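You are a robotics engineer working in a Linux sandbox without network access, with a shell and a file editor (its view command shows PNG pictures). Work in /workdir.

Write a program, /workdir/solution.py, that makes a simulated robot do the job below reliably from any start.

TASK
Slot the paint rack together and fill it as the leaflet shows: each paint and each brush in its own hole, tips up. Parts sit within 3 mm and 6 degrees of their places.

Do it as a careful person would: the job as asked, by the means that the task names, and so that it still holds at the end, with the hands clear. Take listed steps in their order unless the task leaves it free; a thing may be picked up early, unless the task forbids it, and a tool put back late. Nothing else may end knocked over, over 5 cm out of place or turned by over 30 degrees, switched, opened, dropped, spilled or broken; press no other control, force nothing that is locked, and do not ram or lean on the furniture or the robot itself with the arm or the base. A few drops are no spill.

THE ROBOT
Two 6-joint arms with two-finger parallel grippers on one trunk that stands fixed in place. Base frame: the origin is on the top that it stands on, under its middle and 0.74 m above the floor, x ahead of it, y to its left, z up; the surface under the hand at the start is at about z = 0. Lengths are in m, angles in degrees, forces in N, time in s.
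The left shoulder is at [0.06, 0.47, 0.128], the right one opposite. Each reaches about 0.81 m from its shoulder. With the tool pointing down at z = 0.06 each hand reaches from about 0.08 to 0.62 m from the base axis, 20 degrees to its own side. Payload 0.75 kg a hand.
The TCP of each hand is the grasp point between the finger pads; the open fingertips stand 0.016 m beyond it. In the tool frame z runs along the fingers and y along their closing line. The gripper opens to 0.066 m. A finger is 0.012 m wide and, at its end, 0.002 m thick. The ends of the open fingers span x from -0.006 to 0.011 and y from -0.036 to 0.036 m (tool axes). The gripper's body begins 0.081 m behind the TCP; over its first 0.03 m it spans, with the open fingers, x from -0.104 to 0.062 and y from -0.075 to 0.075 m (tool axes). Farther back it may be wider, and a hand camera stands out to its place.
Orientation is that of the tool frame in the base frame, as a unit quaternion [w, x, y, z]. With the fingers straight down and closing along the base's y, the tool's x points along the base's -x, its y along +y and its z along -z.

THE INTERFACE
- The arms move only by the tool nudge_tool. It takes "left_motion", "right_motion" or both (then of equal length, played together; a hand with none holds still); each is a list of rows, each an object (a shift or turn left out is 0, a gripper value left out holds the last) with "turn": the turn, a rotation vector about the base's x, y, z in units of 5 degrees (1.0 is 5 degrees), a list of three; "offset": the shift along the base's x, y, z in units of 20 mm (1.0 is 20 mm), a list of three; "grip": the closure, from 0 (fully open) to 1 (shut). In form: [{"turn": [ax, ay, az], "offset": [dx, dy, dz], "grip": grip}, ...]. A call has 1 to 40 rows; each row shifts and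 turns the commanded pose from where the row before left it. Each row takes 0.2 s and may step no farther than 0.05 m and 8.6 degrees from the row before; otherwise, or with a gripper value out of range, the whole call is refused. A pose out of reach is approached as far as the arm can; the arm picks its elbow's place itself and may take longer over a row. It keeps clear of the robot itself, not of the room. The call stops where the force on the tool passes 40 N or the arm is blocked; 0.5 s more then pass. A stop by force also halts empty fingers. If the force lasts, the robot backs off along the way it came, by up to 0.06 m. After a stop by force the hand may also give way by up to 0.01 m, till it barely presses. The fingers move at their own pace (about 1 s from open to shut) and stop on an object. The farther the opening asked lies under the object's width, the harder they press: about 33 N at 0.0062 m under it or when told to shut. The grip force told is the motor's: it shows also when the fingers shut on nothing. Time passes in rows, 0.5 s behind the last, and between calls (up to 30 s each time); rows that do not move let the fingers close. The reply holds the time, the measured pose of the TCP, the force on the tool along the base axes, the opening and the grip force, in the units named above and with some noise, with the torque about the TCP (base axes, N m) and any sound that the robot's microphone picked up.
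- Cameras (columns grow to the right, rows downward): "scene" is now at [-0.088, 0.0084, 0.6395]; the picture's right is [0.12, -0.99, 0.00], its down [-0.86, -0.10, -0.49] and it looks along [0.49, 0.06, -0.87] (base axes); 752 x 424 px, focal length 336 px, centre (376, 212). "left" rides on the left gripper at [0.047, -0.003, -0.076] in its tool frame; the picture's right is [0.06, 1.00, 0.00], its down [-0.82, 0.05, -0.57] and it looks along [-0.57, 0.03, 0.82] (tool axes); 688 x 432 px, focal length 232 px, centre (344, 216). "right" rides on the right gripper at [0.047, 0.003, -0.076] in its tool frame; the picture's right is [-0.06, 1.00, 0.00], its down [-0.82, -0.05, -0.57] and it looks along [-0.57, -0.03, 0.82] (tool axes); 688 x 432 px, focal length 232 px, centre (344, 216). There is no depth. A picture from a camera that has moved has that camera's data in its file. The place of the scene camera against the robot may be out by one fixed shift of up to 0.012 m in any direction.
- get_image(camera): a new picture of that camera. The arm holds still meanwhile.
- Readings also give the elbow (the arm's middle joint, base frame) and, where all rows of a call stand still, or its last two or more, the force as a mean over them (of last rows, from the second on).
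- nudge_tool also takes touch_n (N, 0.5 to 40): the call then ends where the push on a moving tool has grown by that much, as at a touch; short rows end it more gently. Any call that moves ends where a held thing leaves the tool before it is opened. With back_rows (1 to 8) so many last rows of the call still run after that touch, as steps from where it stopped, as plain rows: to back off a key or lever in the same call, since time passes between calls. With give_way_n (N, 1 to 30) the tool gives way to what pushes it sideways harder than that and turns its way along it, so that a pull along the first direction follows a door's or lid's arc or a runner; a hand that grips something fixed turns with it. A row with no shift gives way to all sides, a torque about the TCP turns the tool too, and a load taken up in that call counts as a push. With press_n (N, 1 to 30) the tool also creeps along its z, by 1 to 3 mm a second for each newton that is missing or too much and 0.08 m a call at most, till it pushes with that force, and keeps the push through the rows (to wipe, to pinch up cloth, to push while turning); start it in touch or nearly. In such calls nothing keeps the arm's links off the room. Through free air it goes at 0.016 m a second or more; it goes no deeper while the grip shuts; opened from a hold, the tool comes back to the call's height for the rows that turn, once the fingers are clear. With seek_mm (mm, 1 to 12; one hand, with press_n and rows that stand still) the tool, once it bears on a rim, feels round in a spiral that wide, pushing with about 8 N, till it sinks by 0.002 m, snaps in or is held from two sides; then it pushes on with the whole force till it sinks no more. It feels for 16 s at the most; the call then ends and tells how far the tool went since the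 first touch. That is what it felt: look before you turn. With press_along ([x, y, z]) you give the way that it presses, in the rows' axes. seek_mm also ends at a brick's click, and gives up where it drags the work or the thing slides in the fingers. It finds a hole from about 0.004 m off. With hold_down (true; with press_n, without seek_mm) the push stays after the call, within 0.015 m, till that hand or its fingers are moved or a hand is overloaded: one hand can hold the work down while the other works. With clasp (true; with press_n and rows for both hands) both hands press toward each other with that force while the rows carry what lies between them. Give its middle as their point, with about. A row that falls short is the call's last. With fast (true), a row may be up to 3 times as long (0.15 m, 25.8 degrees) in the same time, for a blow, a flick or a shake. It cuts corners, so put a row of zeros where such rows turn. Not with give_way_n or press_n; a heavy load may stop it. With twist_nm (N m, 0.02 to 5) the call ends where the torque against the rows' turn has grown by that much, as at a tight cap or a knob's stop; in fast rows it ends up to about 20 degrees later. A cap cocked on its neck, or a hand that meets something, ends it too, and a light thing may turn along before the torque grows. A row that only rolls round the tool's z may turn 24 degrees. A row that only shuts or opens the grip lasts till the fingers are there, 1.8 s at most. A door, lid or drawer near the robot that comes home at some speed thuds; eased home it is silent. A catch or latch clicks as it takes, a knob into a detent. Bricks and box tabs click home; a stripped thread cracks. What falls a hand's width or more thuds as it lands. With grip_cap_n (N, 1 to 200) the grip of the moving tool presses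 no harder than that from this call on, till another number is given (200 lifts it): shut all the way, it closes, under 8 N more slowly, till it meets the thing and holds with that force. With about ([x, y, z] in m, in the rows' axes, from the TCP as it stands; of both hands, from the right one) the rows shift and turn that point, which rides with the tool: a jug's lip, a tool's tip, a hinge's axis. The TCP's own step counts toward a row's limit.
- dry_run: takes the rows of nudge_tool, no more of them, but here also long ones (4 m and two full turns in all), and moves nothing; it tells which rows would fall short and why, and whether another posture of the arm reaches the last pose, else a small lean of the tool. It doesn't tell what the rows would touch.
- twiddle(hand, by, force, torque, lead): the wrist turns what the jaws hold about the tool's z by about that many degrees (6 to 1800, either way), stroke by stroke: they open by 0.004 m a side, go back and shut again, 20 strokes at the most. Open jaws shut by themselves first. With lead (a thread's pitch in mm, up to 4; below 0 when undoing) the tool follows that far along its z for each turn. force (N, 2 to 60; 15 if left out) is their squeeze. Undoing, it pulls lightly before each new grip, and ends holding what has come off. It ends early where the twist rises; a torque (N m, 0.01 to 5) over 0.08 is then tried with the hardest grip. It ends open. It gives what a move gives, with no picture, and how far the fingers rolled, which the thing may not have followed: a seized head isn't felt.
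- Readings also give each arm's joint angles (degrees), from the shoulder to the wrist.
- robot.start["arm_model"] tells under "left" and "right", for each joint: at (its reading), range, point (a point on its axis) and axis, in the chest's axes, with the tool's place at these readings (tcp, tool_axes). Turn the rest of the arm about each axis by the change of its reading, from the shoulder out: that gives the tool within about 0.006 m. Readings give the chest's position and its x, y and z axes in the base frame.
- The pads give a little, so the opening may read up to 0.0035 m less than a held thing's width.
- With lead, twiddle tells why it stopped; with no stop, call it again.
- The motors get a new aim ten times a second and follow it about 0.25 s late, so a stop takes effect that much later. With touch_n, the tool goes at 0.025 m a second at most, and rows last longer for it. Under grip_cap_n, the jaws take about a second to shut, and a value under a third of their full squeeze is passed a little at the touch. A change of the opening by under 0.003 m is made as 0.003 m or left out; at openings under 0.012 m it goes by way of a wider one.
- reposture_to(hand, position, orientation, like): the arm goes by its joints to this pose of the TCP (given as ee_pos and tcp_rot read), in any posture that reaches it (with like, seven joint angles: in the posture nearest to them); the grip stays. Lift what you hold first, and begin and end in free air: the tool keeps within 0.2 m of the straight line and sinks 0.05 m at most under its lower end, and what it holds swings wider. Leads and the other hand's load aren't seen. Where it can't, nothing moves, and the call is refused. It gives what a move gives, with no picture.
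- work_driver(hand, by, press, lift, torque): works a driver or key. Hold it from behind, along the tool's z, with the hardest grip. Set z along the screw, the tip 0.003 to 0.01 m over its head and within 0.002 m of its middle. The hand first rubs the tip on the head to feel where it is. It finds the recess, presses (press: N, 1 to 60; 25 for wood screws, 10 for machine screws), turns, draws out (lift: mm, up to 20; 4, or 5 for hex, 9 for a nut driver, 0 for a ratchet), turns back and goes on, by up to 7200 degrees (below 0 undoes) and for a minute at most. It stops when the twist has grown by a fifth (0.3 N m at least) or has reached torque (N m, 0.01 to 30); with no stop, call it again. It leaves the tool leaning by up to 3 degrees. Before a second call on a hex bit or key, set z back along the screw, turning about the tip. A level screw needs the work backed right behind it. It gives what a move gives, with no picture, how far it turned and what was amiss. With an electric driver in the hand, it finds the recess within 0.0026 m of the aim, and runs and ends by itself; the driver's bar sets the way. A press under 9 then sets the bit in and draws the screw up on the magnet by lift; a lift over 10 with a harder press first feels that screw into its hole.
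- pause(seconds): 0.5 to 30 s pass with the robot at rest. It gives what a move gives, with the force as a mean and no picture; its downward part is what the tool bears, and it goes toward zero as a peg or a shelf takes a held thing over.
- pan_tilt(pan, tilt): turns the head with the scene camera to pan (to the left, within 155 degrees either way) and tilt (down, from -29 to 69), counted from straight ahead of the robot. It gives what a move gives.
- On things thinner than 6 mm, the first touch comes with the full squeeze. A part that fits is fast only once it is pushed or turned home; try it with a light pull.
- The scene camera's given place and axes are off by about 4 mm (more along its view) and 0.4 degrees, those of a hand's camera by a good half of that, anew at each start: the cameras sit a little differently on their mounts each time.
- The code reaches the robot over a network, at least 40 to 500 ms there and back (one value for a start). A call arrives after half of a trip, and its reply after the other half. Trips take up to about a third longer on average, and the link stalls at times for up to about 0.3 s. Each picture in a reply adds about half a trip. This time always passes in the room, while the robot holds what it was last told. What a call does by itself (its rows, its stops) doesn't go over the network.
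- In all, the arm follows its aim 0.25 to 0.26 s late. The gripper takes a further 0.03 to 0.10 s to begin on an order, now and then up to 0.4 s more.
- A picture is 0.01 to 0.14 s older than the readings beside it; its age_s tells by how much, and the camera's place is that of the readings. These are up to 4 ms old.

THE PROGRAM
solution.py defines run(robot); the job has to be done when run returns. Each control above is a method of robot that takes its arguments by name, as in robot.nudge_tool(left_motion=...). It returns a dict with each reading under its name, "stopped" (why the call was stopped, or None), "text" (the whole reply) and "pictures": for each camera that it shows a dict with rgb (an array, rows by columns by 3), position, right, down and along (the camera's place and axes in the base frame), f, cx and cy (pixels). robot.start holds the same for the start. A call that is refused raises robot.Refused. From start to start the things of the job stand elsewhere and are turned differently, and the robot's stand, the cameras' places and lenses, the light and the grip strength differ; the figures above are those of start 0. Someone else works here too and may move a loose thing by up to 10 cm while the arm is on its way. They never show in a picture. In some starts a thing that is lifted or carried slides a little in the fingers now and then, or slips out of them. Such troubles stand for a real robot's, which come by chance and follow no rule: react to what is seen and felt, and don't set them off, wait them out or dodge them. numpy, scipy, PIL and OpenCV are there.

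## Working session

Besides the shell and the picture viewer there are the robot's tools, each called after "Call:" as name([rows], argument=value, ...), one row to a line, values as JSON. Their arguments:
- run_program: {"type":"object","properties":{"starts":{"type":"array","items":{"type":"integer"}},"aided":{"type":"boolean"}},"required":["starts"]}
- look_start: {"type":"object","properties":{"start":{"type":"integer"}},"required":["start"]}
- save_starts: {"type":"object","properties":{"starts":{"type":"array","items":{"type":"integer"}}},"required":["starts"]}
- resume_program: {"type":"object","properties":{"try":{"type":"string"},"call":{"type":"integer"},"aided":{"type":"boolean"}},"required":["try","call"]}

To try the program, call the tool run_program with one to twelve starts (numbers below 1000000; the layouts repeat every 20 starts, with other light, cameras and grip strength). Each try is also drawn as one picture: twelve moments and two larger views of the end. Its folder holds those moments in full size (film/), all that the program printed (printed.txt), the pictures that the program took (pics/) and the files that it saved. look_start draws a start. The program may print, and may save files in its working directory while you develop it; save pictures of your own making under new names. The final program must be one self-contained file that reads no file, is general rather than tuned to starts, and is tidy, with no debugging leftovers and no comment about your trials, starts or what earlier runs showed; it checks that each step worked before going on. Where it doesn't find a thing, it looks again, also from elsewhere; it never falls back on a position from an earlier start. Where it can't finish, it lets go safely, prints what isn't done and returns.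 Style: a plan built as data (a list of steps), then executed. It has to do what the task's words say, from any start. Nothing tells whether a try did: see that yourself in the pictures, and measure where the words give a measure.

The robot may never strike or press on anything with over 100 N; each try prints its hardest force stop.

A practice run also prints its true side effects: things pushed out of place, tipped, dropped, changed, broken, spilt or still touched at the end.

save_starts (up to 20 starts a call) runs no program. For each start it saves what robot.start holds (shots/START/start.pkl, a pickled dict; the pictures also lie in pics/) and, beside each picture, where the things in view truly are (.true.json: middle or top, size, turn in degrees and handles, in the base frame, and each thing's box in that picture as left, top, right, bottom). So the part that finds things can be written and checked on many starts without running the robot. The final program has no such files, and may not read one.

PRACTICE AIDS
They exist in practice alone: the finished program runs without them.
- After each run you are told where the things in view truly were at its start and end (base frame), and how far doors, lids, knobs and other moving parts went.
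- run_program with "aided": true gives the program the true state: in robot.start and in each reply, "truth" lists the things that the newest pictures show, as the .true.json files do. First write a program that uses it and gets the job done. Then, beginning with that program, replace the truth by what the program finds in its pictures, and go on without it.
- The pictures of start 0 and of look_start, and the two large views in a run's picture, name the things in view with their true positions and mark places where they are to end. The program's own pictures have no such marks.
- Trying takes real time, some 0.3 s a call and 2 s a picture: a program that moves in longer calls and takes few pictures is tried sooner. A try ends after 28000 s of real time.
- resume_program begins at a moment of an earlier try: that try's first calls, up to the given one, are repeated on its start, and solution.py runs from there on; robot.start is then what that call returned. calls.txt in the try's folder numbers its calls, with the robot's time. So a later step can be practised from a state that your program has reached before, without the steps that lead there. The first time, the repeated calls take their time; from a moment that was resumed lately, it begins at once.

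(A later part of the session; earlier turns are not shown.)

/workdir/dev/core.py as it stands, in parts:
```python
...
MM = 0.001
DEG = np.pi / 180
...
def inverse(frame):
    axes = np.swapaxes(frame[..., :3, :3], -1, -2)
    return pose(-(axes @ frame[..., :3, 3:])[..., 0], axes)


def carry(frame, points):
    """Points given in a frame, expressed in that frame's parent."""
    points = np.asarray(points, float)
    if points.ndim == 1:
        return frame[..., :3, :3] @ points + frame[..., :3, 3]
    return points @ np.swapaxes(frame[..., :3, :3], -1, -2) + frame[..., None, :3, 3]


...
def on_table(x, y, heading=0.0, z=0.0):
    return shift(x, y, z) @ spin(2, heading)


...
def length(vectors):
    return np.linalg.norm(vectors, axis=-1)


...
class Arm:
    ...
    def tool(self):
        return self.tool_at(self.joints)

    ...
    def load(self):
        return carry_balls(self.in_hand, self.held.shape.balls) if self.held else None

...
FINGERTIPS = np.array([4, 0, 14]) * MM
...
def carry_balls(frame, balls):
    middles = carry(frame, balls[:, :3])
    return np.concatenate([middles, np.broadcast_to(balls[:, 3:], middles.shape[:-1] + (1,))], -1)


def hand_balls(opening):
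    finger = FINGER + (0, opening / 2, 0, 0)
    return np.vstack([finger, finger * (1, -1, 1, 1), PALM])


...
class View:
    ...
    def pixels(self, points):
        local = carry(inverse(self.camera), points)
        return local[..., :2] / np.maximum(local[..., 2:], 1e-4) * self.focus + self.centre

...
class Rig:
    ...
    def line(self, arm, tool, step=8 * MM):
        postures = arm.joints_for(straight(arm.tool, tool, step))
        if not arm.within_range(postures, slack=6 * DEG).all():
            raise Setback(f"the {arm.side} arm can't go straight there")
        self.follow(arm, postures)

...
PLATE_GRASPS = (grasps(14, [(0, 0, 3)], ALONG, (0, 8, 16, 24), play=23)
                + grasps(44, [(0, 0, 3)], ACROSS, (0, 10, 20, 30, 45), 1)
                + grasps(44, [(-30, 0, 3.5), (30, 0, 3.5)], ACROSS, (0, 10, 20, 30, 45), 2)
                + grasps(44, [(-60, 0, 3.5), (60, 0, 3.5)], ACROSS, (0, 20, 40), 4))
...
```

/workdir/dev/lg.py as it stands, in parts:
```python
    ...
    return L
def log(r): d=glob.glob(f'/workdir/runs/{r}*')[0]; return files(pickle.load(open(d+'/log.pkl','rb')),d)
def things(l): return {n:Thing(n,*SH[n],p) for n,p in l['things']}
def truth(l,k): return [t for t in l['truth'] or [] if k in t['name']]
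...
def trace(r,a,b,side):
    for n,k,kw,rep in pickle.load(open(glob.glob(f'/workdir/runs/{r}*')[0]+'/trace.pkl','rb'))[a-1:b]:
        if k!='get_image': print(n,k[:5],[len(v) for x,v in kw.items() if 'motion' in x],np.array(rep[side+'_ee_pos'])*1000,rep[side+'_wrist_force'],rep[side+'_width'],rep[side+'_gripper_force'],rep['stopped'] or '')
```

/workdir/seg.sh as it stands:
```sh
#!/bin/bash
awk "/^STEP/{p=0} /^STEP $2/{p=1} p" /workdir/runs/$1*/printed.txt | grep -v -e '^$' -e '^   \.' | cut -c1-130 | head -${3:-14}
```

View /workdir/v/a.jpg

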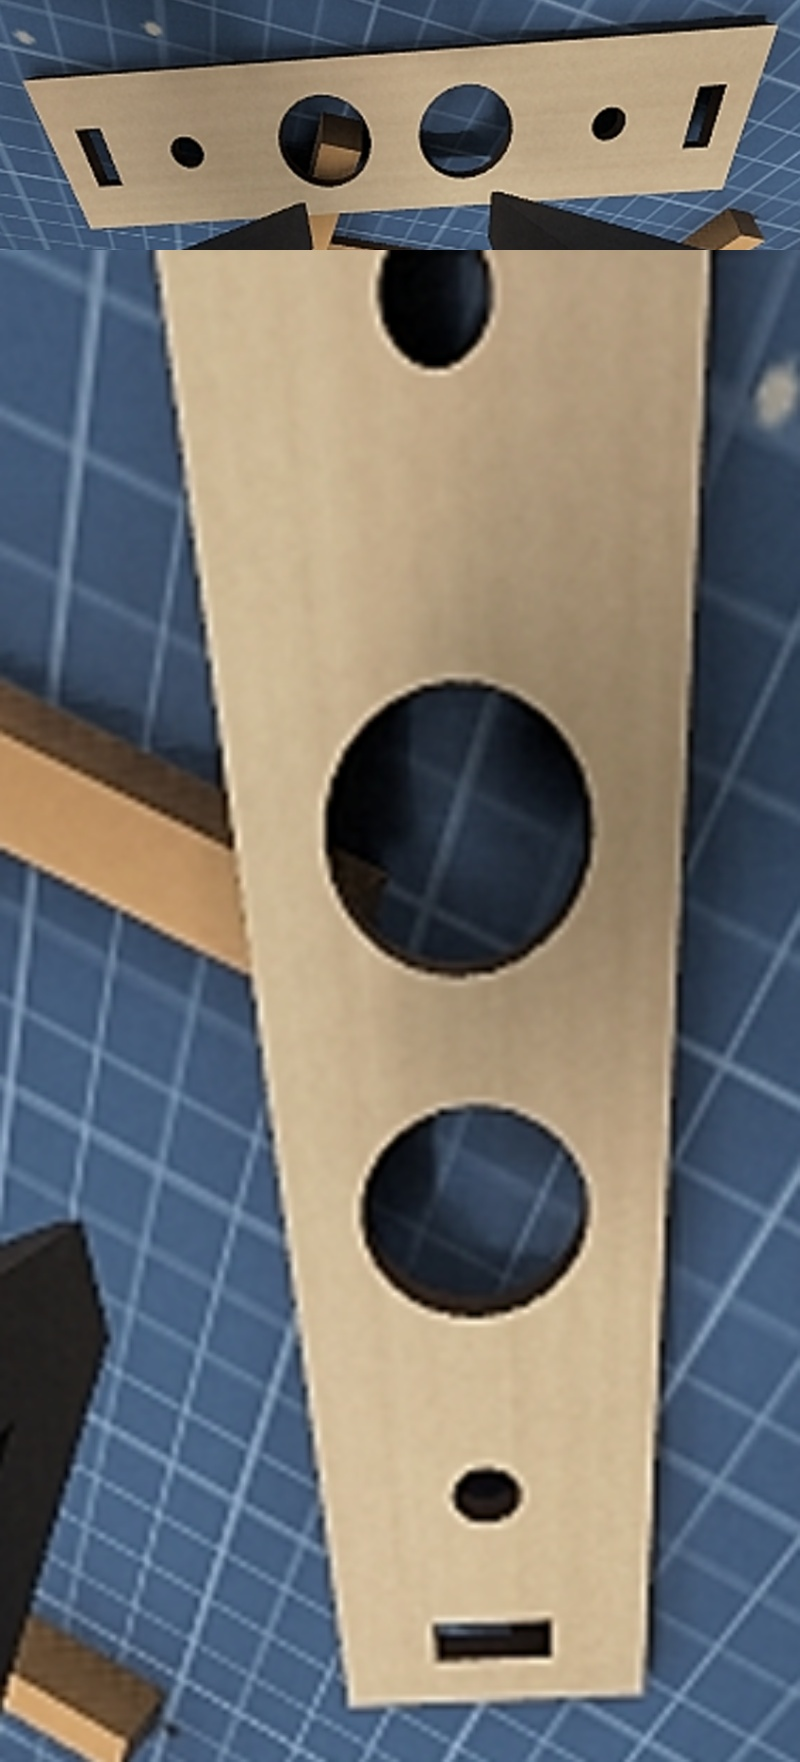

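```bash
cd /workdir; cat src/60_find.py; cat dev/findtest.py; python3 - <<'E'
import json,glob,numpy as np
for s in range(20):
    T={}
    for f in glob.glob(f'shots/{s}/**/*.true.json',recursive=True):
        d=json.load(open(f)); d=d if isinstance(d,list) else d.get('things',d)
        for t in d: T[t['name']]=t
    r=T.get('ribbed parts rest')
    if not r: print(s,'no rest'); continue
    o=[]
    for n in('upper hole plate','lower hole plate'):
        if n in T:
            a=np.radians(r['yaw']); d=np.subtract(T[n]['centre'],r['centre'])*1000
            o.append((round(d[0]*np.cos(a)+d[1]*np.sin(a)),round(-d[0]*np.sin(a)+d[1]*np.cos(a)),round(T[n]['yaw']-r['yaw']),T[n]['tilt']))
    print(s,r['centre'],r['yaw'],r['size'],o)
E
```

```text
# ------------------------------------------------------------------------------------------------
# Finding: where the views agree on a thing's colour, its outline is tried
# ------------------------------------------------------------------------------------------------

CELL = 3 * MM
MAP_X, MAP_Y = np.arange(-0.16, 0.78, CELL), np.arange(-0.7, 0.66, CELL)
UPRIGHT = np.eye(4)

# How each shape may rest on the table, and at which heights (mm) its colour then shows.
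PLATE_STANCES = [(shift(z=z * MM), (z + 5,)) for z in (0, 7, 14)]
STANCES = {
    LEAFLET: [(UPRIGHT, (5,))],
    BASE: [(UPRIGHT, (11,))],
    HOLDER: [(UPRIGHT, (24,))],
    BRUSH_STAND: [(UPRIGHT, (19, 38))],
    RISER: [(UPRIGHT, (29,)), (shift(z=20 * MM) @ spin(0, 90 * DEG), (39,))],
    UPPER_PLATE: PLATE_STANCES,
    LOWER_PLATE: PLATE_STANCES,
    SIDE_PANEL: [(shift(z=3 * MM) @ spin(1, turn * DEG), (5,)) for turn in (90, -90)] + [(UPRIGHT, (24, 60))],
    BACK_PANEL: [(shift(z=3 * MM) @ spin(0, 90 * DEG), (5,))],
    BOTTLE: [(UPRIGHT, (38, 60)), (shift(z=12 * MM) @ spin(1, 90 * DEG), (12,))],
    BRUSH: [(shift(z=2.5 * MM) @ spin(1, 88 * DEG), (5,))],
}


def colour_map(views, colour, height):
    """For each cell of a level layer, the share of the views that show that colour there."""
    votes, voters = np.zeros((2, len(MAP_X), len(MAP_Y)), np.float32)
    for view in views:
        if height not in view.layers:
            points = np.stack(np.meshgrid(MAP_X, MAP_Y, height * MM, indexing="ij"), -1).reshape(-1, 3)
            steep = length(points - view.eye) < 2.2 * (view.eye[2] - height * MM)
            labels = np.where(view.shows(points) & steep, view.read(view.labels, points), np.int8(-1))
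            view.layers[height] = labels.reshape(votes.shape)
        votes += stand_for(view.layers[height], colour)
        voters += view.layers[height] >= 0
    return votes / (voters + 0.2)


def likely_poses(thing, views, stance, heights):
    """Poses, the best first, in which the thing would cover its colour and not be ringed by it."""
    posed = thing.at(pose(-thing.at(stance).middle * (1, 1, 0)) @ stance)
    cells = int(length(np.subtract(*thing.shape.bounds)) / 2 / CELL) + 5
    offsets = np.arange(-cells, cells + 1) * CELL
    any_way_round = thing.shape.profile is not None and stance is UPRIGHT
    headings = np.zeros(1) if any_way_round else np.arange(0, 360 if thing.shape is SIDE_PANEL else 180, 6)
    scores = np.zeros((len(headings), len(MAP_X), len(MAP_Y)), np.float32)
    for height in heights:
        probes = np.stack(np.meshgrid(offsets, offsets, height * MM, 0, indexing="ij"), -1)[:, :, 0]
        gaps = clearance(probes, [posed])
        inside, ring = gaps < 0, (gaps > 3 * MM) & (gaps < 12 * MM)
        pattern = (inside / inside.sum() - 0.8 * ring / ring.sum()) / len(heights)
        layer = colour_map(views, thing.colour, height)
        for score, heading in zip(scores, headings):
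            turn = cv2.getRotationMatrix2D((cells, cells), float(heading), 1)
            score += cv2.filter2D(layer, -1, cv2.warpAffine(pattern, turn, pattern.shape), borderType=0)
    best = scores.max(0)
    peaks = np.argwhere((best == cv2.dilate(best, np.ones((11, 11)))) & (best > 0.17))
    return [(best[i, j], on_table(MAP_X[i], MAP_Y[j], headings[scores[:, i, j].argmax()] * DEG) @ posed.pose)
            for i, j in sorted(peaks, key=lambda peak: -best[tuple(peak)])]


def nearest_views(points, views):
    return sorted(views, key=lambda view: length(view.eye - points.mean(0)) / (view.shows(points).mean() + 0.01))[:6]


def refine(thing, views, others, scale=1.0):
    """Fits a resting thing from a rough pose, as far as it is free to lie otherwise."""
    if thing.shape in PLATES:
        pivot, spread = thing.pose, (3, 3, 2, 6, 2.5, 2)
    elif thing.shape is LEAFLET:
        pivot, spread = thing.pose, (3, 3, 0.7, 1, 0.1, 2)
    elif thing.shape in (*PANELS, BRUSH) and thing.pose[2, 2] > 0.7:
        pivot, spread = thing.pose, (1.5, 1.5, 0.3, 1, 1, 0.5)
    else:
        pivot, spread = pose(thing.middle), (3, 3, 0.2, 0.1, 0.1, 2)
    return fit(thing, nearest_views(thing.balls[:, :3], views), others, pivot, np.multiply(spread, scale))


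def lookalikes(thing):
    """What else a rough outline of the thing could be."""
    def turned_about(axis, angle):
        return thing.at(pose(thing.middle, turn_matrix(axis * angle * DEG)) @ pose(-thing.middle) @ thing.pose)

    def slid(axis, step):
        return [each.at(each.pose @ pose(axis * count * step))
                for each in (thing, turned_about(Z, 180)) for count in range(-2, 3)]

    if thing.shape in PLATES:
        return [Thing(thing.name, shape, pose=thing.pose) for shape in PLATES]
    if thing.shape is RISER:
        return [thing, turned_about(thing.pose[:3, 0], 180)]
    if thing.shape is HOLDER:
        return [Thing(thing.name, FULL_HOLDER, pose=turned_about(Z, angle).pose) for angle in (0, 90)]
    if thing.shape is LEAFLET:
        return slid(X, 25 * MM)
    if thing.shape in (BASE, BACK_PANEL):
        return [thing, turned_about(Z, 180)]
    if thing.shape in (BOTTLE, BRUSH) and thing.pose[2, 2] < 0.7:
        return slid(Z, 5 * MM)
    return [thing]


def best_pose(thing, rough_poses, views, others):
    """The rough pose, refined, that the pictures bear out best; None if they bear out none."""
    best, most = None, 0
    for score, rough in sorted(rough_poses, key=lambda entry: -entry[0]):
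        if np.sqrt(score) < most:
            break
        fits = [(refine(each.at(refine(each, views, others, 2).pose), views, others), each.shape)
                for each in lookalikes(thing.at(rough))]
        found, shape = max(fits, key=lambda entry: entry[0].support)
        merit = found.match * np.sqrt(score)
        if (shape.rims is thing.shape.rims and found.match > GOOD_MATCH and found.edges > 40 and merit > most
                and not covered(thing.at(found.pose), others)):
            best, most = found.pose, merit
    return best


def search(thing, hints, views, others, tries):
    """Looks for a thing in the poses hinted at, then lying about on the table."""
    def free(rough_poses):
        return list(itertools.islice((each for each in rough_poses if not covered(thing.at(each[1]), others)), tries))

    hinted = best_pose(thing, [(1, hint) for hint in hints if not covered(thing.at(hint), others)], views, others)
    if hinted is not None:
        return hinted
    return best_pose(thing, [rough for stance in STANCES[thing.shape]
                             for rough in free(likely_poses(thing, views, *stance))], views, others)


def covered(thing, solids):
    """Whether a good part of the thing would lie in or under the solids."""
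    return ((clearance(thing.balls[:, None], solids) < -4 * MM).mean() > 0.45
            or hidden(thing.balls[:, :3], thing.middle + Z, solids).mean() > 0.7)


def tint_of(thing, views, others):
    points = carry(thing.pose, np.outer((0.4, 0.48, 0.56, 0.72), Z) * thing.shape.bounds[1][2])
    seen = [view.read(view.colours, points[view.shows(points) & ~hidden(points, view.eye, others)]) * view.balance
            for view in views]
    return np.median(tints(np.vstack([*seen, PALETTE[thing.colour][0]])), 0)


def sort_by_colour(things, views, solids):
    """Shares out the poses found among things of one shape so that the colours agree best."""
    found = [thing for thing in things if thing.pose is not None]
    seen = [tint_of(thing, views, [solid for solid in solids if solid is not thing]) for thing in found]
    misfits = cdist(np.reshape(seen, (-1, 3)), tints([PALETTE[thing.colour][0] for thing in things])) ** 2
    poses = {things[j]: found[i].pose for i, j in zip(*linear_sum_assignment(misfits))}
    for thing in things:
        thing.pose = poses.get(thing)


import sys; sys.path.insert(0,'/workdir')
from dev.lg import *
import glob,types
def lookout():
    r=types.SimpleNamespace(start=pickle.load(open('/workdir/shots/7/start.pkl','rb')))
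    return Worker(r,PLAN)
def sv(r):
    a=glob.glob('/workdir/runs/'+r+'*')[0]
    d=sorted(glob.glob(a+'/survey*.pkl'),key=lambda x:(len(x),x))[0]
    L,T=pickle.load(open(d,'rb')); return [load(l) for l in files(L,a)],T
def one(a):
    V,T=sv(a); s=lookout(); t0=time.time(); s.find_bounds(V); s.identify(V); out=[]
    for t in s.things:
        k='side' if 'side' in t.name else 'stand' if 'stand' in t.name else t.name.split()[0]; c=[x['centre'] for x in T if k in x['name']]
        if t.pose is None: out.append(f'{k} NONE'); continue
        e=min([length(carry(t.pose,np.mean(t.shape.bounds,0))-x) for x in c],default=-.001)*1000; m=refine(t,V,s.solids([t])).match
        if e>10 or m<.74 or k=='leaflet': out.append(f"{k} {m:.2f}"+(f' ERR{e:.0f}' if e>10 else ''))
    pickle.dump(([t.pose for t in s.things],s.bare_mat,[w.shape.boxes[0] for w in s.walls]),open(f'/workdir/v/world{int(a.split("start")[1])%20}.pkl','wb'))
    return f"{a} {time.time()-t0:.0f}s "+'; '.join(out)
if __name__=='__main__':
    from multiprocessing import Pool
    with Pool(2) as p: print(*p.map(one,[d[14:] for x in sys.argv[1:] for d in sorted(glob.glob(f'/workdir/runs/{x}*'))],1),sep='\n')
0 no rest
1 no rest
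2 no rest
3 no rest
4 no rest
5 [0.381, -0.22, 0.007] -90.0 [0.172, 0.13, 0.014] [(53, 7, 183, 4), (49, -69, -1, 7)]
6 no rest
7 no rest
8 no rest
9 no rest
10 no rest
11 no rest
12 no rest
13 [0.381, -0.22, 0.007] -90.0 [0.172, 0.13, 0.014] [(-262, 76, 199, 0), (46, -65, 135, 18)]
14 no rest
15 [0.348, -0.247, 0.007] -97.0 [0.172, 0.13, 0.014] [(221, 35, 86, 0), (0, -39, 0, 0)]
16 no rest
17 no rest
18 no rest
19 no rest
```

```bash
cd /workdir; cat src/50_fit.py
```

```text
# ------------------------------------------------------------------------------------------------
# Measuring: a shape's edges are laid on the edges in the pictures
# ------------------------------------------------------------------------------------------------

COARSE = 4
WOODINESS = np.array([1.0, 0.2, -0.8])
BRIGHTNESS = np.ones(3) / 3
PALETTE = {
    "mat": [(69, 93, 124), (36, 53, 76), (115, 138, 165)],
    "wood": [(228, 209, 172), (135, 120, 96), (165, 128, 88)],
    "black": [(27, 30, 35), (21, 26, 36)],
    "grey": [(90, 94, 101), (64, 71, 86)],
    "white": [(200, 199, 196), (150, 158, 174)],
    "yellow": [(150, 122, 48)], "brown": [(80, 51, 38)], "green": [(57, 96, 47)],
    "orange": [(150, 72, 38)], "teal": [(34, 84, 86)],
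}
GLARE = len(PALETTE)  # too bright to tell wood from white

# Kinds of edge: of a lit top face, of other wood against what lies behind it, between a board's face
# and its cut edge, of a round side, of a dark round side that mirrors the mat, and of a label.
TOP, OUTLINE, FOLD, ROUND, DARK, LABEL = range(6)
EDGE_WEIGHTS = np.array([1, 0.7, 0.3, 1, 1, 1])
FULL_CONTRAST = np.array([0.14, 0.09, 0.06, 0.12, 0.09, 0.14])

GOOD_MATCH = 0.57   # the share of its edges by which a thing is found
LEAST_MATCH = 0.47  # and by which it is still there


def tints(colours):
    """Brightness and hue, each in units of how much it varies on one thing."""
    return np.log(np.add(colours, 10.0)) @ np.array([[0.8, 12, 0], [0.8, -12, -10], [0.8, 0, 10]])


def stand_for(labels, colour):
    return (labels == list(PALETTE).index(colour)) | (labels == GLARE) & (colour in ("wood", "white"))


class View:
    """A picture with its camera's true pose, and with how far off the robot is where it shows."""

    def __init__(self, picture, camera, robot_balls):
        self.camera, self.eye = camera, camera[:3, 3]
        self.focus, self.centre = picture["f"], np.array([picture["cx"], picture["cy"]]) - 0.5
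        self.colours = cv2.GaussianBlur(picture["rgb"].astype(np.float32), (0, 0), 0.6)
        self.size = np.array(self.colours.shape[1::-1])
        v, u = np.mgrid[:self.size[1]:COARSE, :self.size[0]:COARSE] + COARSE / 2
        rays = unit(np.stack([u - self.centre[0], v - self.centre[1], 0 * u + self.focus], -1))
        middles = carry(inverse(camera), robot_balls[:, :3])
        distance, radii = length(middles), robot_balls[:, 3] + 3 * MM
        rim = np.sqrt(np.maximum(distance ** 2 - radii ** 2, 0))
        self.robot_distance = np.full(u.shape, np.inf, np.float32)
        for ball in np.argsort(-rim):
            if rim[ball] > 0.8 * radii[ball]:
                self.robot_distance[rays @ middles[ball] > rim[ball]] = rim[ball] - 5 * MM
        self.layers = {}

    @cached_property
    def balance(self):
        """The gains that take out the camera's cast and the light's strength, from the mat's colour."""
        on_mat = self.colours[bluish(self.colours)]
        return PALETTE["mat"][0] / np.median(on_mat, 0) if len(on_mat) > 3000 else 1

    @cached_property
    def labels(self):
        """For each pixel, the number of the nearest colour in the palette."""
        flat = tints(self.colours.reshape(-1, 3) * self.balance)
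        misfits = [cdist(tints(shades), flat).min(0) for shades in PALETTE.values()]
        nearest = np.argmin(misfits, 0).reshape(self.colours.shape[:2])
        return np.where(self.colours[..., 0] > 244, GLARE, nearest).astype(np.int8)

    def pixels(self, points):
        local = carry(inverse(self.camera), points)
        return local[..., :2] / np.maximum(local[..., 2:], 1e-4) * self.focus + self.centre

    def shows(self, points):
        pixels = self.pixels(points)
        inside = ((pixels > 4) & (pixels < self.size - 5)).all(-1)
        u, v = (pixels * inside[:, None] / COARSE).astype(int).T
        return inside & (length(points - self.eye) < self.robot_distance[v, u])

    def read(self, image, points):
        u, v = np.clip(self.pixels(points) + 0.5, 0, self.size - 1).astype(int).T
        return image[v, u]

    def sample(self, pixels):
        return cv2.remap(self.colours, pixels.astype(np.float32), None, cv2.INTER_CUBIC,
                         borderMode=cv2.BORDER_REPLICATE)


def outline_of_round(shape, eye):
    """Heights, radii, bearings and slopes of the places where the eye's rays graze a round shape."""
    off_axis, bearing = length(eye[:2]), np.arctan2(eye[1], eye[0])
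    z, radius, slope = np.tile(shape.profile[::int(length(eye) / max(off_axis, MM))], (2, 1)).T
    cosine = (radius - np.tan(slope) * (eye[2] - z)) / max(off_axis, MM)
    angle = bearing + np.repeat([1, -1], len(z) // 2) * np.arccos(np.clip(cosine, -1, 1))
    on_sides = np.c_[z, radius, angle, slope][np.abs(cosine) < 1]
    z, radius, angle, below, above = shape.creases.T
    slope = np.arctan((radius - off_axis * np.cos(angle - bearing)) / (eye[2] - z))
    return np.vstack([on_sides, np.c_[z, radius, angle, slope][(below < slope) & (slope < above)]]).T


def rim_edges(thing, eye):
    points, along, facing = np.moveaxis(thing.shape.rims, 1, 0)
    rays = unit(eye - points)
    slant, cut_shows = (rays * facing).sum(1), (rays * np.cross(along, facing)).sum(1) > 0.25
    face_shows, faces_up = slant > 0.1, facing @ thing.pose[2, :3] > 0.7
    across = unit(np.cross(along, rays)) * np.where(face_shows, 1, -1)[:, None]
    if thing.shape is BOTTLE:
        kinds, kept = np.full(len(points), LABEL), (slant > 0.3) & (thing.colour != "white")
    else:
        kinds = np.select([face_shows & faces_up, face_shows & cut_shows], [TOP, FOLD], OUTLINE)
        kept = face_shows | cut_shows
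    return points[kept], across[kept], kinds[kept]


def round_edges(thing, eye):
    z, radius, angle, slope = outline_of_round(thing.shape, eye)
    outward = np.c_[np.cos(angle), np.sin(angle)]
    points, across = np.c_[outward * radius[:, None], z], unit(np.c_[outward, np.tan(slope)])
    kept = ~hidden(points + 0.2 * unit(points - eye), eye, [thing.at(np.eye(4))])
    return points[kept], across[kept], np.full(kept.sum(), DARK if thing.colour in ("black", "teal") else ROUND)


def edges_of(thing, eye):
    """Points on a thing's edges as seen from the eye, the ways out across them, and their kinds."""
    eye = carry(inverse(thing.pose), eye)
    edges = [find(thing, eye) for find, data in ((rim_edges, thing.shape.rims), (round_edges, thing.shape.profile))
             if data is not None]
    points, across, kinds = map(np.concatenate, zip(*edges))
    return carry(thing.pose, points), across @ thing.pose[:3, :3].T, kinds


def all_edges_of(thing, eye):
    """The same for a thing with all that sits in it, and with weights; panels have play in their slots."""
    edges = []
    for piece in thing.pieces:
        points, across, kinds = edges_of(piece, eye)
        trust = 0.4 if piece is not thing and piece.shape in (*PANELS, BRUSH) else 1
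        edges.append((points, across, kinds, trust * EDGE_WEIGHTS[kinds]))
    return map(np.concatenate, zip(*edges))


def sharpness(thing, camera, others):
    """How much a hand's camera in that pose would tell of the thing's pose."""
    points, across, _, weights = (values[::3] for values in all_edges_of(thing, camera[:3, 3]))
    x, y, depth = carry(inverse(camera), points).T
    kept = (np.abs(x) < 1.3 * depth) & (y > -0.88 * depth) & (y < -0.2 * depth)
    kept[kept] = ~hidden(points[kept], camera[:3, 3], others)
    slopes = (np.c_[across, np.cross(points - thing.pose[:3, 3], across) / 0.05] * (weights / depth)[:, None])[kept]
    return np.linalg.slogdet(np.eye(6) + 0.1 * slopes.T @ slopes)[1]


def steps_across(view, pixels, normals, kinds, reach):
    """For each pixel on lines across the expected edges: how well a step of colour there suits, and
    where exactly it lies."""
    offsets = np.arange(-reach - 3, reach + 4)
    strips = view.sample(pixels[:, None] + offsets[:, None] * normals[:, None]) * view.balance
    steepness = length(strips[:, 3:-1] - strips[:, 1:-3])
    before, here, after = steepness[:, :-2], steepness[:, 1:-1], steepness[:, 2:]
    places = offsets[3:-3] + (after - before) / np.maximum(4 * here - 2 * before - 2 * after, 1e-3)
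    inner, outer = (strips[:, :-6] + strips[:, 1:-5]) / 2, (strips[:, 5:-1] + strips[:, 6:]) / 2
    step, kinds = inner - outer, kinds[:, None]
    contrast = np.minimum(length(step), 1.5 * here) / ((inner + outer) @ BRIGHTNESS + 60)
    wood_inside, wood_outside = (side[..., 0] > 0.88 * side[..., 2] - 3 for side in (inner, outer))
    top = wood_inside * np.where(step @ WOODINESS > 0, 1, 0.5 * (inner @ BRIGHTNESS > 0.5 * (outer @ BRIGHTNESS)))
    off_mat, lighter = inner[..., 2] < 1.22 * inner[..., :2].max(-1) + 8, step @ BRIGHTNESS > 0
    dark = ~lighter & (inner[..., 2] < 0.7 * PALETTE["mat"][0][2])
    suits = np.choose(kinds, [top, wood_inside * (1 - 0.4 * wood_outside), wood_inside & wood_outside,
                              off_mat, off_mat | dark, lighter])
    return (here >= before) * (here > after) * suits * np.clip(contrast / FULL_CONTRAST[kinds] - 0.3, 0, 1), places


def edge_evidence(thing, views, others, pivot, spread, widest):
    """How the expected edges move with the thing's pose, and the steps of colour beside them."""
    lines = []
    for view in views:
        points, across, kinds, weights = all_edges_of(thing, view.eye)
        kept = np.flatnonzero(view.shows(points))
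        stride = 1 + len(kept) * len(views) // 2500
        kept = kept[::stride]
        kept = kept[~hidden(points[kept], view.eye, others + ([] if thing.shape is LEAFLET else thing.pieces))]
        if len(kept) > 5:
            points, across = points[kept], across[kept]
            normals = (across @ view.camera[:3, :3])[:, :2]
            scale = view.focus / ((points - view.eye) @ view.camera[:3, 2]) / length(normals)
            across = across @ pivot[:3, :3]
            slopes = np.c_[across, np.cross(carry(inverse(pivot), points), across)] * scale[:, None] * spread
            lines.append((slopes, stride * weights[kept], view, view.pixels(points), unit(normals), kinds[kept]))
    if not lines:
        return None
    slopes = np.vstack([line[0] for line in lines])
    reach = int(np.clip(2.5 * np.percentile(length(slopes), 90), 3, widest))
    suits, places = map(np.vstack, zip(*(steps_across(*line[2:], reach) for line in lines)))
    return slopes, suits, places, np.concatenate([line[1] for line in lines])


def likeliest_change(slopes, suits, weights):
    """Searches ever more narrowly for the change of pose that brings most edges onto steps."""
    random = np.random.default_rng(0)
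    some = random.permutation(len(slopes))[:500]
    slopes, suits, weights = slopes[some], np.pad(suits[some], ((0, 0), (1, 1))), weights[some]
    middle, scatter, width = np.zeros(6), np.eye(6), suits.shape[1]
    for _ in range(10):
        blur = np.clip(0.25 * np.sqrt(((slopes @ scatter) * slopes).sum(1).mean()), 0.7, 4)
        table = cv2.GaussianBlur(cv2.dilate(suits, np.ones((1, 2 * int(blur) + 1))), (6 * int(blur) + 5, 1), blur)
        trials = random.multivariate_normal(middle, scatter, 400, method="cholesky")
        columns = np.clip(trials @ slopes.T + width / 2, 0, width - 1).astype(int)
        merit = table.take(columns + width * np.arange(len(slopes))) @ weights
        best = trials[np.argsort(-merit * (1 - 0.005 * (trials ** 2).sum(1)))[:25]]
        middle, scatter = best.mean(0), 0.9 * np.cov(best.T) + 0.2 * scatter
    return middle


def share_found(there, ways, weights):
    """The share of the edges that are there. The direction in which it is least counts extra, since a
    board that has been shifted along its length still shows its long edges."""
    overall = there @ weights / (weights.sum() + 5)
    found, expected = ((ways.T * each) @ ways for each in (there * weights, weights))
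    least = np.linalg.eigvals(np.linalg.solve(expected + 5 * np.eye(3), found + 5 * overall * np.eye(3))).real.min()
    return (overall + least) / 2


@dataclass
class Fit:
    pose: np.ndarray
    match: float  # the share of the expected edges that are there
    edges: float  # how many edge points were in sight

    @property
    def support(self):
        return self.edges * (self.match - 0.5)


def fit(thing, views, others, pivot, spread):
    """Fits a thing's pose. `spread` tells how far (mm, degrees) it may be from where it is expected,
    along and about the axes of the frame `pivot`; `others` may hide it."""
    spread = np.multiply(spread, UNITS)
    total, change = np.zeros(6), np.eye(4)
    for searched in (1, 0.35, 0, 0):
        evidence = edge_evidence(thing.at(change @ thing.pose), views, others, change @ pivot,
                                 spread * (searched or 1), 45 if searched else 3)
        if evidence is None:
            return Fit(thing.pose, 0, 0)
        slopes, suits, places, weights = evidence
        step = searched * likeliest_change(slopes, suits, weights) if searched else np.zeros(6)
        for tolerance in () if searched else (1.5, 1.0, 0.7, 0.7):
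            misses = places - (slopes @ step)[:, None]
            merits = suits / (1 + (misses / tolerance) ** 2) ** 2
            nearest = np.arange(len(slopes)), merits.argmax(1)
            weighted = slopes.T * merits[nearest] * weights
            step += np.linalg.solve(weighted @ slopes + np.eye(6), weighted @ misses[nearest] - total - step)
        total += step
        change = change @ pivot @ displaced(np.eye(4), step * spread) @ inverse(pivot)
    there = ((suits > 0.25) & (np.abs(places - (slopes @ step)[:, None]) < 1)).any(1)
    return Fit(change @ thing.pose, share_found(there, unit(slopes[:, :3]), weights), weights.sum())


def fit_widely(thing, views, others, pivot, spread, changes):
    """The best of the fits that set out from each of the changes of pose, given in the pivot's frame."""
    def merit(found):
        distance, angle = apart(pivot, found.pose @ inverse(thing.pose) @ pivot)
        return found.match - min(0.012 * distance / MM + 0.008 * angle / DEG, 0.12)

    return max((fit(thing.at(pivot @ change @ inverse(pivot) @ thing.pose), views, others, pivot, spread)
                for change in changes), key=merit)
```

```bash
cd /workdir; python3 - <<'E'
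from dev.lg import *
seen=set()
for d in sorted(glob.glob('runs/02[3-6]_start*'))[::-1]:
    s=int(d.split('start')[1])
    if s%20 in seen: continue
    try: L=pickle.load(open(d+'/log.pkl','rb'))
    except Exception: continue
    T={}
    for l in L[:20]:
        for t in l['truth'] or []: T.setdefault(t['name'],t)
    r=[t for n,t in T.items() if 'rest' in n]
    late=False
    if not r:
        late=True
        r=[t for l in L for t in l['truth'] or [] if 'rest' in t['name']]
    seen.add(s%20)
    if not r: print(s,'no rest'); continue
    r=r[0]; o=[]
    for n in('upper hole plate','lower hole plate'):
        if n in T:
            a=np.radians(r['yaw']); e=np.subtract(T[n]['centre'],r['centre'])*1000
            o.append((round(e[0]*np.cos(a)+e[1]*np.sin(a)),round(-e[0]*np.sin(a)+e[1]*np.cos(a)),round(T[n]['yaw']-r['yaw']),T[n]['tilt'],round(T[n]['centre'][2]*1000)))
    print(d[5:],'late' if late else '',r['centre'],r['yaw'],o)
E
```

```text
026_start71  [0.331, -0.251, 0.007] -87.0 [(0, 39, 0, 0, 17), (0, -39, 0, 0, 17)]
026_start70  [0.306, -0.297, 0.007] -116.0 [(-208, 40, 42, 0, 3), (0, -39, 0, 0, 17)]
026_start69  [0.169, -0.249, 0.007] -93.0 [(0, 39, 0, 0, 17), (0, -39, 0, 0, 17)]
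026_start68  [0.265, -0.241, 0.007] -101.0 [(1, 39, 0, 0, 17), (-4, -60, 182, 0, 17)]
026_start67  [0.346, -0.256, 0.007] -94.0 [(0, 39, 0, 0, 17), (-28, -291, 170, 0, 3)]
026_start66  [0.396, -0.232, 0.007] -58.0 [(1, 39, 0, 0, 17), (-24, -66, 180, 5, 12)]
026_start65  [0.381, -0.22, 0.007] -90.0 [(54, 7, 183, 4, 15), (49, -70, -1, 7, 14)]
026_start64  [0.38, -0.322, 0.007] -99.0 [(-234, -12, 6, 0, 3), (80, -87, 84, 6, 14)]
026_start63  [0.35, -0.269, 0.007] -102.0 [(-1, 39, 0, 0, 17), (60, -55, 181, 24, 12)]
026_start62  [0.281, -0.22, 0.007] -90.0 [(7, 87, 179, 19, 10), (66, -72, 21, 25, 12)]
026_start61  [0.386, -0.217, 0.007] -93.0 [(39, -17, 173, 4, 15), (133, 241, -15, 0, 3)]
026_start60  [0.331, -0.27, 0.007] -90.0 [(-143, 95, 174, 0, 3), (72, 26, 143, 9, 17)]
025_start59  [0.271, -0.297, 0.007] -75.0 [(0, 39, 0, 0, 17), (0, -39, 0, 0, 17)]
025_start58  [0.268, -0.258, 0.007] -113.0 [(78, 30, 5, 0, 17), (0, -39, 0, 0, 17)]
025_start57  [0.4, -0.26, 0.007] -87.0 [(-223, 99, -5, 0, 3), (0, -39, 0, 0, 17)]
025_start56  [0.331, -0.298, 0.007] -93.0 [(32, 30, 175, 6, 13), (-105, -272, 2, 0, 3)]
025_start55  [0.348, -0.247, 0.007] -97.0 [(221, 35, 85, 0, 3), (1, -39, 0, 0, 17)]
025_start54  [0.312, -0.227, 0.007] -91.0 [(67, 52, -3, 8, 16), (10, -31, 186, 0, 17)]
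025_start53  [0.381, -0.22, 0.007] -90.0 [(-262, 76, 199, 0, 3), (46, -65, 135, 18, 11)]
025_start52  [0.353, -0.309, 0.007] -86.0 [(11, -42, 12, 0, 17), (-70, -262, 6, 0, 3)]
```

```bash
cd /workdir; cat dev/vt.py | head -50; python3 - <<'E'
from dev.lg import *
L=log('025_start59')
best=[]
for i,l in enumerate(L):
    r=truth(l,'rest')
    if r and l['cam']!='scene' and not any('plate' in t['name'] and t['centre'][2]<0.03 for t in l['truth']):
        best.append((length(l['camera'][:3,3]-r[0]['centre']),i,r[0].get('box')))
print(sorted(best)[:8])
E
```

```text
from dev.rect import *
import time
def mkview(l):
    balls=np.vstack([carry_balls(l['tool'][h],hand_balls(l['open'][h])) for h in l['tool']])
    v=View(l['pic'],cam(l),balls); v.rgb=l['pic']['rgb']; return v
def draw(v,things,others=[],sc=2,crop=True,mask=True):
    im=cv2.resize(v.rgb[:,:,::-1],None,fx=sc,fy=sc,interpolation=cv2.INTER_CUBIC); A=[]
    if mask:
        m=cv2.resize(np.isfinite(v.robot_distance).astype(np.uint8),None,fx=sc*COARSE,fy=sc*COARSE,interpolation=0)
        cv2.drawContours(im,cv2.findContours(m,cv2.RETR_LIST,1)[0],-1,(255,0,255),1)
    for t in things:
        p,a,k=edges_of(t,v.eye); ok=v.shows(p)&~hidden(p,v.eye,things+others)
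        for q,kk in zip((v.pixels(p[ok])+.5)*sc-.5,k[ok]):
            A.append(q); u,w=np.round(q).astype(int); im[w,u]=[(0,0,255),(0,255,0),(255,0,255),(0,255,255),(0,255,255),(0,0,255)][kk]
            if sc>=2: cv2.circle(im,(u,w),1,[(0,0,255),(0,255,0),(255,0,255),(0,255,255),(0,255,255),(0,0,255)][kk],-1)
    if crop and A:
        lo=np.maximum(np.min(A,0)-25,0).astype(int); hi=(np.max(A,0)+25).astype(int); im=im[lo[1]:hi[1],lo[0]:hi[0]]
    return im
def show(T): return np.round(np.r_[T[:3,3]*1000,Rotation.from_matrix(T[:3,:3]).as_euler('xyz')/DEG],2)
def residuals(thing,views):
    # mean outward miss (mm) per straight edge of the light faces
    out={}
    for v,t in zip(views,thing):
        p,a,k=edges_of(t,v.eye); ok=v.shows(p)&~hidden(p,v.eye,[t])&(k>0); p,a,k=p[ok],a[ok],k[ok]
        n=(a@v.camera[:3,:3])[:,:2]; sc=v.focus/((p-v.eye)@v.camera[:3,2])/length(n)
        s,pl=steps_across(v,v.pixels(p),unit(n),k,5); j=(s/(1+.02*pl**2)).argmax(1); m=pl[np.arange(len(p)),j]; g=s.max(1)>.3
        loc=carry(inverse(t.pose),p); R=t.shape.rims; ii=cdist(loc,R[:,0]).argmin(1); o=np.cross(R[ii,1],R[ii,2])
        m=m/sc/((o@t.pose[:3,:3].T)*a).sum(1)
        for q,oo,mm in zip(loc[g],o[g],m[g]):
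            ax=np.abs(oo).argmax()
            if abs(oo[ax])>.9999: out.setdefault(('xyz'[ax],round(q[ax]*1000,1)),[]).append((q[ax]+mm*oo[ax])*1000)
            else: out.setdefault(('round',round(q[0]*50)*20 if abs(abs(q[0])-.06)<.005 else 0),[]).append(mm*1000)
    print('; '.join(f"{k[0]}{k[1]}:{np.median(x):.2f}({len(x)})" for k,x in sorted(out.items())))
def load(d):
    v=View.__new__(View); v.__dict__.update(d); v.__dict__.pop('labels',0); v.rgb=d['rgb'] if 'rgb' in d else cv2.imread(d['file'])[:,:,::-1].copy(); v.colours=cv2.GaussianBlur(v.rgb.astype(np.float32),(0,0),.6); v.layers={}
    if v.robot_distance.shape[0]<60: v.robot_distance=v.robot_distance.repeat(2,0).repeat(2,1)
    return v
[(0.17562929540365144, 101, None), (0.2854729444195985, 232, None), (0.3211514467647454, 234, None), (0.32143110926397217, 230, None), (0.3280776257427849, 228, None), (0.38970427447239664, 236, None), (0.3899776462462551, 221, None), (0.39011021721763034, 127, None)]
```

```bash
cd /workdir; python3 - <<'E'
from dev.lg import *
ims=[]
for run in ('025_start59','025_start57'):
  L=log(run)
  best=[]
  for i,l in enumerate(L):
    r=truth(l,'rest')
    if r and l['cam']!='scene' and i>135: best.append((length(l['camera'][:3,3]-r[0]['centre']),i))
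  i=sorted(best)[0][1]
  l=L[i]; v=load(l); r=truth(l,'rest')[0]; F=on_table(*r['centre'][:2],r['yaw']*DEG)
  u,w=np.meshgrid(np.arange(-100,100,.4),np.arange(75,-75,-.4))
  P=carry(F,np.c_[u.ravel(),w.ravel(),0*u.ravel()+14]*MM)
  im=cv2.remap(v.rgb[:,:,::-1].copy(),v.pixels(P).reshape(*u.shape,2).astype('f4'),None,cv2.INTER_CUBIC)
  print(i,carry(inverse(F),v.eye)*1000)
  for x in range(-80,81,20): cv2.line(im,(int((x+100)/.4),0),(int((x+100)/.4),8),(0,0,255),1)
  for y in range(-60,61,10): cv2.line(im,(0,int((75-y)/.4)),(8,int((75-y)/.4)),(0,0,255),1)
  ims.append(im)
cv2.imwrite('v/a.jpg',np.hstack(ims))
E
```

```text
232 [-210.2   72.5  186. ]
171 [-130.8   77.6  198.7]
```

View /workdir/v/a.jpg

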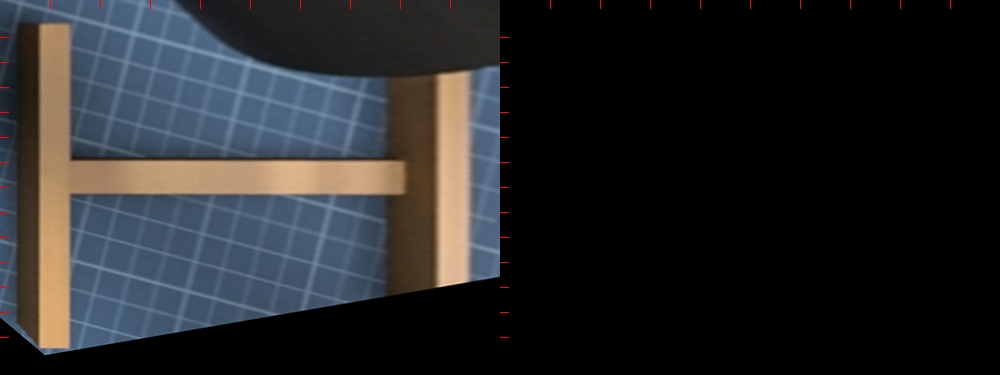

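```bash
cd /workdir; python3 - <<'E'
from dev.lg import *
L=log('026_start62'); P=things(L[130])['lower plate'].pose
for g in PLATE_GRASPS:
    if abs(g.tool[2,2]+1)<1e-6 and abs(carry(g.tool,FINGERTIPS)[0])<1e-6:
        b=carry_balls(P@g.tool,hand_balls(g.opening)); print(g.width,round((b[:,2]-b[:,3]).min()*1000,1))
for n,k,kw,rep in pickle.load(open('runs/026_start66/trace.pkl','rb'))[1080:1094]:
    if k!='get_image': print(n,k[:5],[(x[0],len(v)) for x,v in kw.items() if 'motion' in x],np.array(rep['left_ee_pos'])*1000,rep['left_joint angles'],rep['left_wrist_force'],rep['left_width'],(rep['stopped'] or '')[:60])
E
./seg.sh 026_start66 brown 60 | grep -v 'hardest press' | head -30
```

```text
0.014 7.2
0.014 7.3
0.044 -3.1
0.044 -3.1
1081 nudge [('l', 1)] [210.9 381.8  31.2] [-16.6, 18.4, 0.0, 142.2, 40.2, 80.9, -135.3] [-2.4, -1.4, -0.5] 0.0309 
1082 nudge [('l', 1)] [210.9 382.2  31.1] [-16.6, 18.4, 0.0, 142.2, 40.1, 80.9, -135.3] [-1.1, -1.3, -2.2] 0.0309 
1083 nudge [('l', 14)] [238.7 432.3  56.3] [-24.3, 17.3, 0.0, 132.9, 32.7, 91.1, -131.9] [-1.5, -2.3, -5.7] 0.0309 
1084 pause [] [239.  432.4  56.4] [-24.3, 17.3, 0.0, 132.8, 32.7, 91.1, -131.9] [0.3, -1.7, -4.5] 0.0309 
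1085 nudge [('l', 1)] [243.  436.9  57. ] [-24.6, 17.6, 0.0, 131.6, 32.1, 91.8, -132.0] [-5.6, -3.9, 2.7] 0.0309 
1086 nudge [('l', 1)] [242.8 437.8  57.1] [-24.7, 17.6, 0.0, 131.6, 32.0, 91.8, -132.0] [-4.7, -2.8, 1.8] 0.0389 
1087 nudge [('l', 14)] [262.7 469.2  82.6] [-26.4, 18.9, 0.0, 122.3, 27.8, 101.9, -130.3] [-20.0, -21.9, -0.2] 0.0389 
1088 nudge [('r', 1)] [262.9 469.2  82.6] [-26.4, 18.9, 0.0, 122.2, 27.8, 101.9, -130.3] [-18.9, -21.0, -0.6] 0.0389 
1089 nudge [('l', 31)] [366.7 393.8 314.7] [13.7, -9.9, 0.0, 84.5, 0.3, 99.7, 13.8] [1.0, -0.1, -5.6] 0.0389 
1090 repos [] [367.  394.1 314.9] [13.6, -9.9, 0.0, 84.5, 0.4, 99.7, 13.7] [2.5, -2.2, 1.3] 0.0389 
1091 pause [] [367.  394.1 315. ] [13.6, -9.9, 0.0, 84.5, 0.4, 99.7, 13.7] [2.7, -2.1, 0.5] 0.0389 
STEP brown paint 986 1706 1479
 route 995 l[0,0,60]w17l0
  fit brown paint [263] [ 0.4 -0.2  0.   0.  -0.   0. ] 0.67 89
  fit brown paint [264] [ 0.1 -0.3  0.   0.  -0.   0. ] 0.82 89
  closed 1001 5 [ 1.4 -0.1  1.  -0.2  0.1  0.3] 0.0162
DROP brown kick 1008 [161.8 294.8  56.5   3.2  -1.8  -4.1]
brown paint: the brown paint slipped out of the fingers
STEP brown paint 1014 1758 1505
FOUND 1063 4 brown paint [ 165.   305.4   12.4  179.8   89.8 -104.7]0.85
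  TRUE brown {(0.177, 0.337, 0.012): (166.0, 90)}
 route 1063 l[0,0,60]w17l30
  fit brown paint [281] [ 0.4  0.6  0.  -0.   0.   0. ] 0.69 85
  fit brown paint [282] [ 0.1 -0.2 -0.  -0.   0.   0.3] 0.49 81
  closed 1069 14 [  6.3   8.4 -84.1  -1.4  -0.1   0.6] 0.0309
brown paint: the fingers did not close on it
STEP brown paint 1088 1897 1586
 route 1094 l[0,0,60]w17l45
  fit brown paint [286] [-1.1  0.2 -0.1  0.  -0.  -1.1] 0.65 116
  fit brown paint [287] [ 0.6  0.2 -0.   0.  -0.   0.3] 0.72 97
  closed 1100 12 [-0.6 -1.3  2.1  0.  -0.2  0.3] 0.0161
  fitw brown paint [288, 289] [-0.6 -0.7  0.2 -0.  -0.   0.9] 0.8 187 err [-1.7  7.8 -0.3]
  fit base [291, 290] [-0.  -0.2  0.1 -0.   0.   0.1] 0.73 1224
  fitw brown paint [290, 291] [-0.1  1.  -1.7 -0.5  0.3 -0. ] 0.78 197 err [-2.3  5.7  0.6]
  fit base [293, 292] [ 0.1  0.1 -0.1 -0.1  0.   0. ] 0.74 1274
  fitw brown paint [292, 293] [ 0.2  0.6 -0.4  0.5 -0.   0.2] 0.81 198 err [-1.6  6.2  0.3]
```

```bash
cd /workdir; ./seg.sh 026_start66 orange 400 | grep -v -e 'hardest press' | head -40; python3 - <<'E'
from dev.lg import *
for d in sorted(glob.glob('runs/02[56]_start*')):
    L=pickle.load(open(d+'/log.pkl','rb'))
    r=[tuple(t['centre'][:2]) for l in L for t in l['truth'] or [] if 'stand' in t['name']]
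    print(d[14:],r[0],r[-1] if r[-1]!=r[0] else '',end='; ')
E
```

```text
STEP orange brush 1211 2081 1727
 route 1220 r[0,0,92]w10l30
  fit orange brush [316] [-0.1  0.4  0.   0.1  0.3 -0. ] 0.89 78
  fit orange brush [317] [-0.5 -0.3  0.1 -0.   0.  -0. ] 0.87 78
  closed 1226 13 [  5.   -1.9 -51.7   0.2   1.   -0.2] 0.0239
orange brush: the fingers did not close on it
STEP orange brush 1242 2135 1751
 route 1248 r[0,0,92]w10l30
  fit orange brush [321] [-0.3  0.   0.  -0.1  0.1 -0. ] 0.89 79
  fit orange brush [322] [-0.1 -0.4  0.1 -0.   0.  -0. ] 0.88 79
  closed 1254 4 [ 0.2 -0.1  0.2 -0.1  0.1 -0.2] 0.0095
DROP orange kick 1260 [ 587.2 -287.6   48.5    3.3    3.    26.5]
orange brush: the orange brush slipped out of the fingers
STEP orange brush 1266 2172 1770
FOUND 1319 3 orange brush [ 540.  -333.     4.3    0.1   88.3   15.1]0.92
  TRUE orange {(0.613, -0.32, 0.005): (107.0, 88)}
 route 1319 r[0,0,56]w7l100>l[0,0,92]w10l0
  fit orange brush [340] [-3.  -1.6  0.   0.  -0.   0.1] 0.86 204
  fit orange brush [341] [-0.7 -0.8  0.1  0.  -0.   0.1] 0.89 204
  closed 1325 13 [  0.1  -5.1 -57.6   0.   -0.2   0.1] 0.0204
orange brush: the fingers did not close on it
STEP orange brush 1341 2314 1863
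 route 1347 r[0,0,56]w7l100>l[0,0,92]w10l0
  fit orange brush [345] [-0.4  1.4  0.1  0.  -0.  -0.3] 0.69 211
  fit orange brush [346] [ 3.1  1.1  0.  -0.   0.  -0.1] 0.78 211
  closed 1353 8 [ -4.5   0.6 -56.5   0.1  -0.4  -0.3] 0.021
orange brush: the fingers did not close on it
GAVE UP orange brush
45 (0.512, -0.251) ; 47 (0.52, -0.329) (0.519, -0.33); 48 (0.416, -0.263) (0.415, -0.263); 50 (0.453, -0.362) ; 52 (0.475, -0.359) ; 53 (0.544, -0.236) ; 54 (0.459, -0.305) ; 55 (0.47, -0.316) (0.469, -0.316); 56 (0.445, -0.369) (0.444, -0.37); 57 (0.559, -0.278) ; 58 (0.442, -0.343) ; 59 (0.519, -0.324) (0.518, -0.324); 60 (0.504, -0.315) ; 61 (0.504, -0.281) ; 62 (0.445, -0.273) ; 63 (0.503, -0.313) ; 64 (0.499, -0.292) ; 65 (0.512, -0.251) ; 66 (0.604, -0.246) ; 67 (0.52, -0.329) (0.519, -0.329); 68 (0.416, -0.263) (0.415, -0.263); 69 (0.395, -0.306) ; 70 (0.452, -0.362) ; 71 (0.515, -0.234) (0.515, -0.235); 
```

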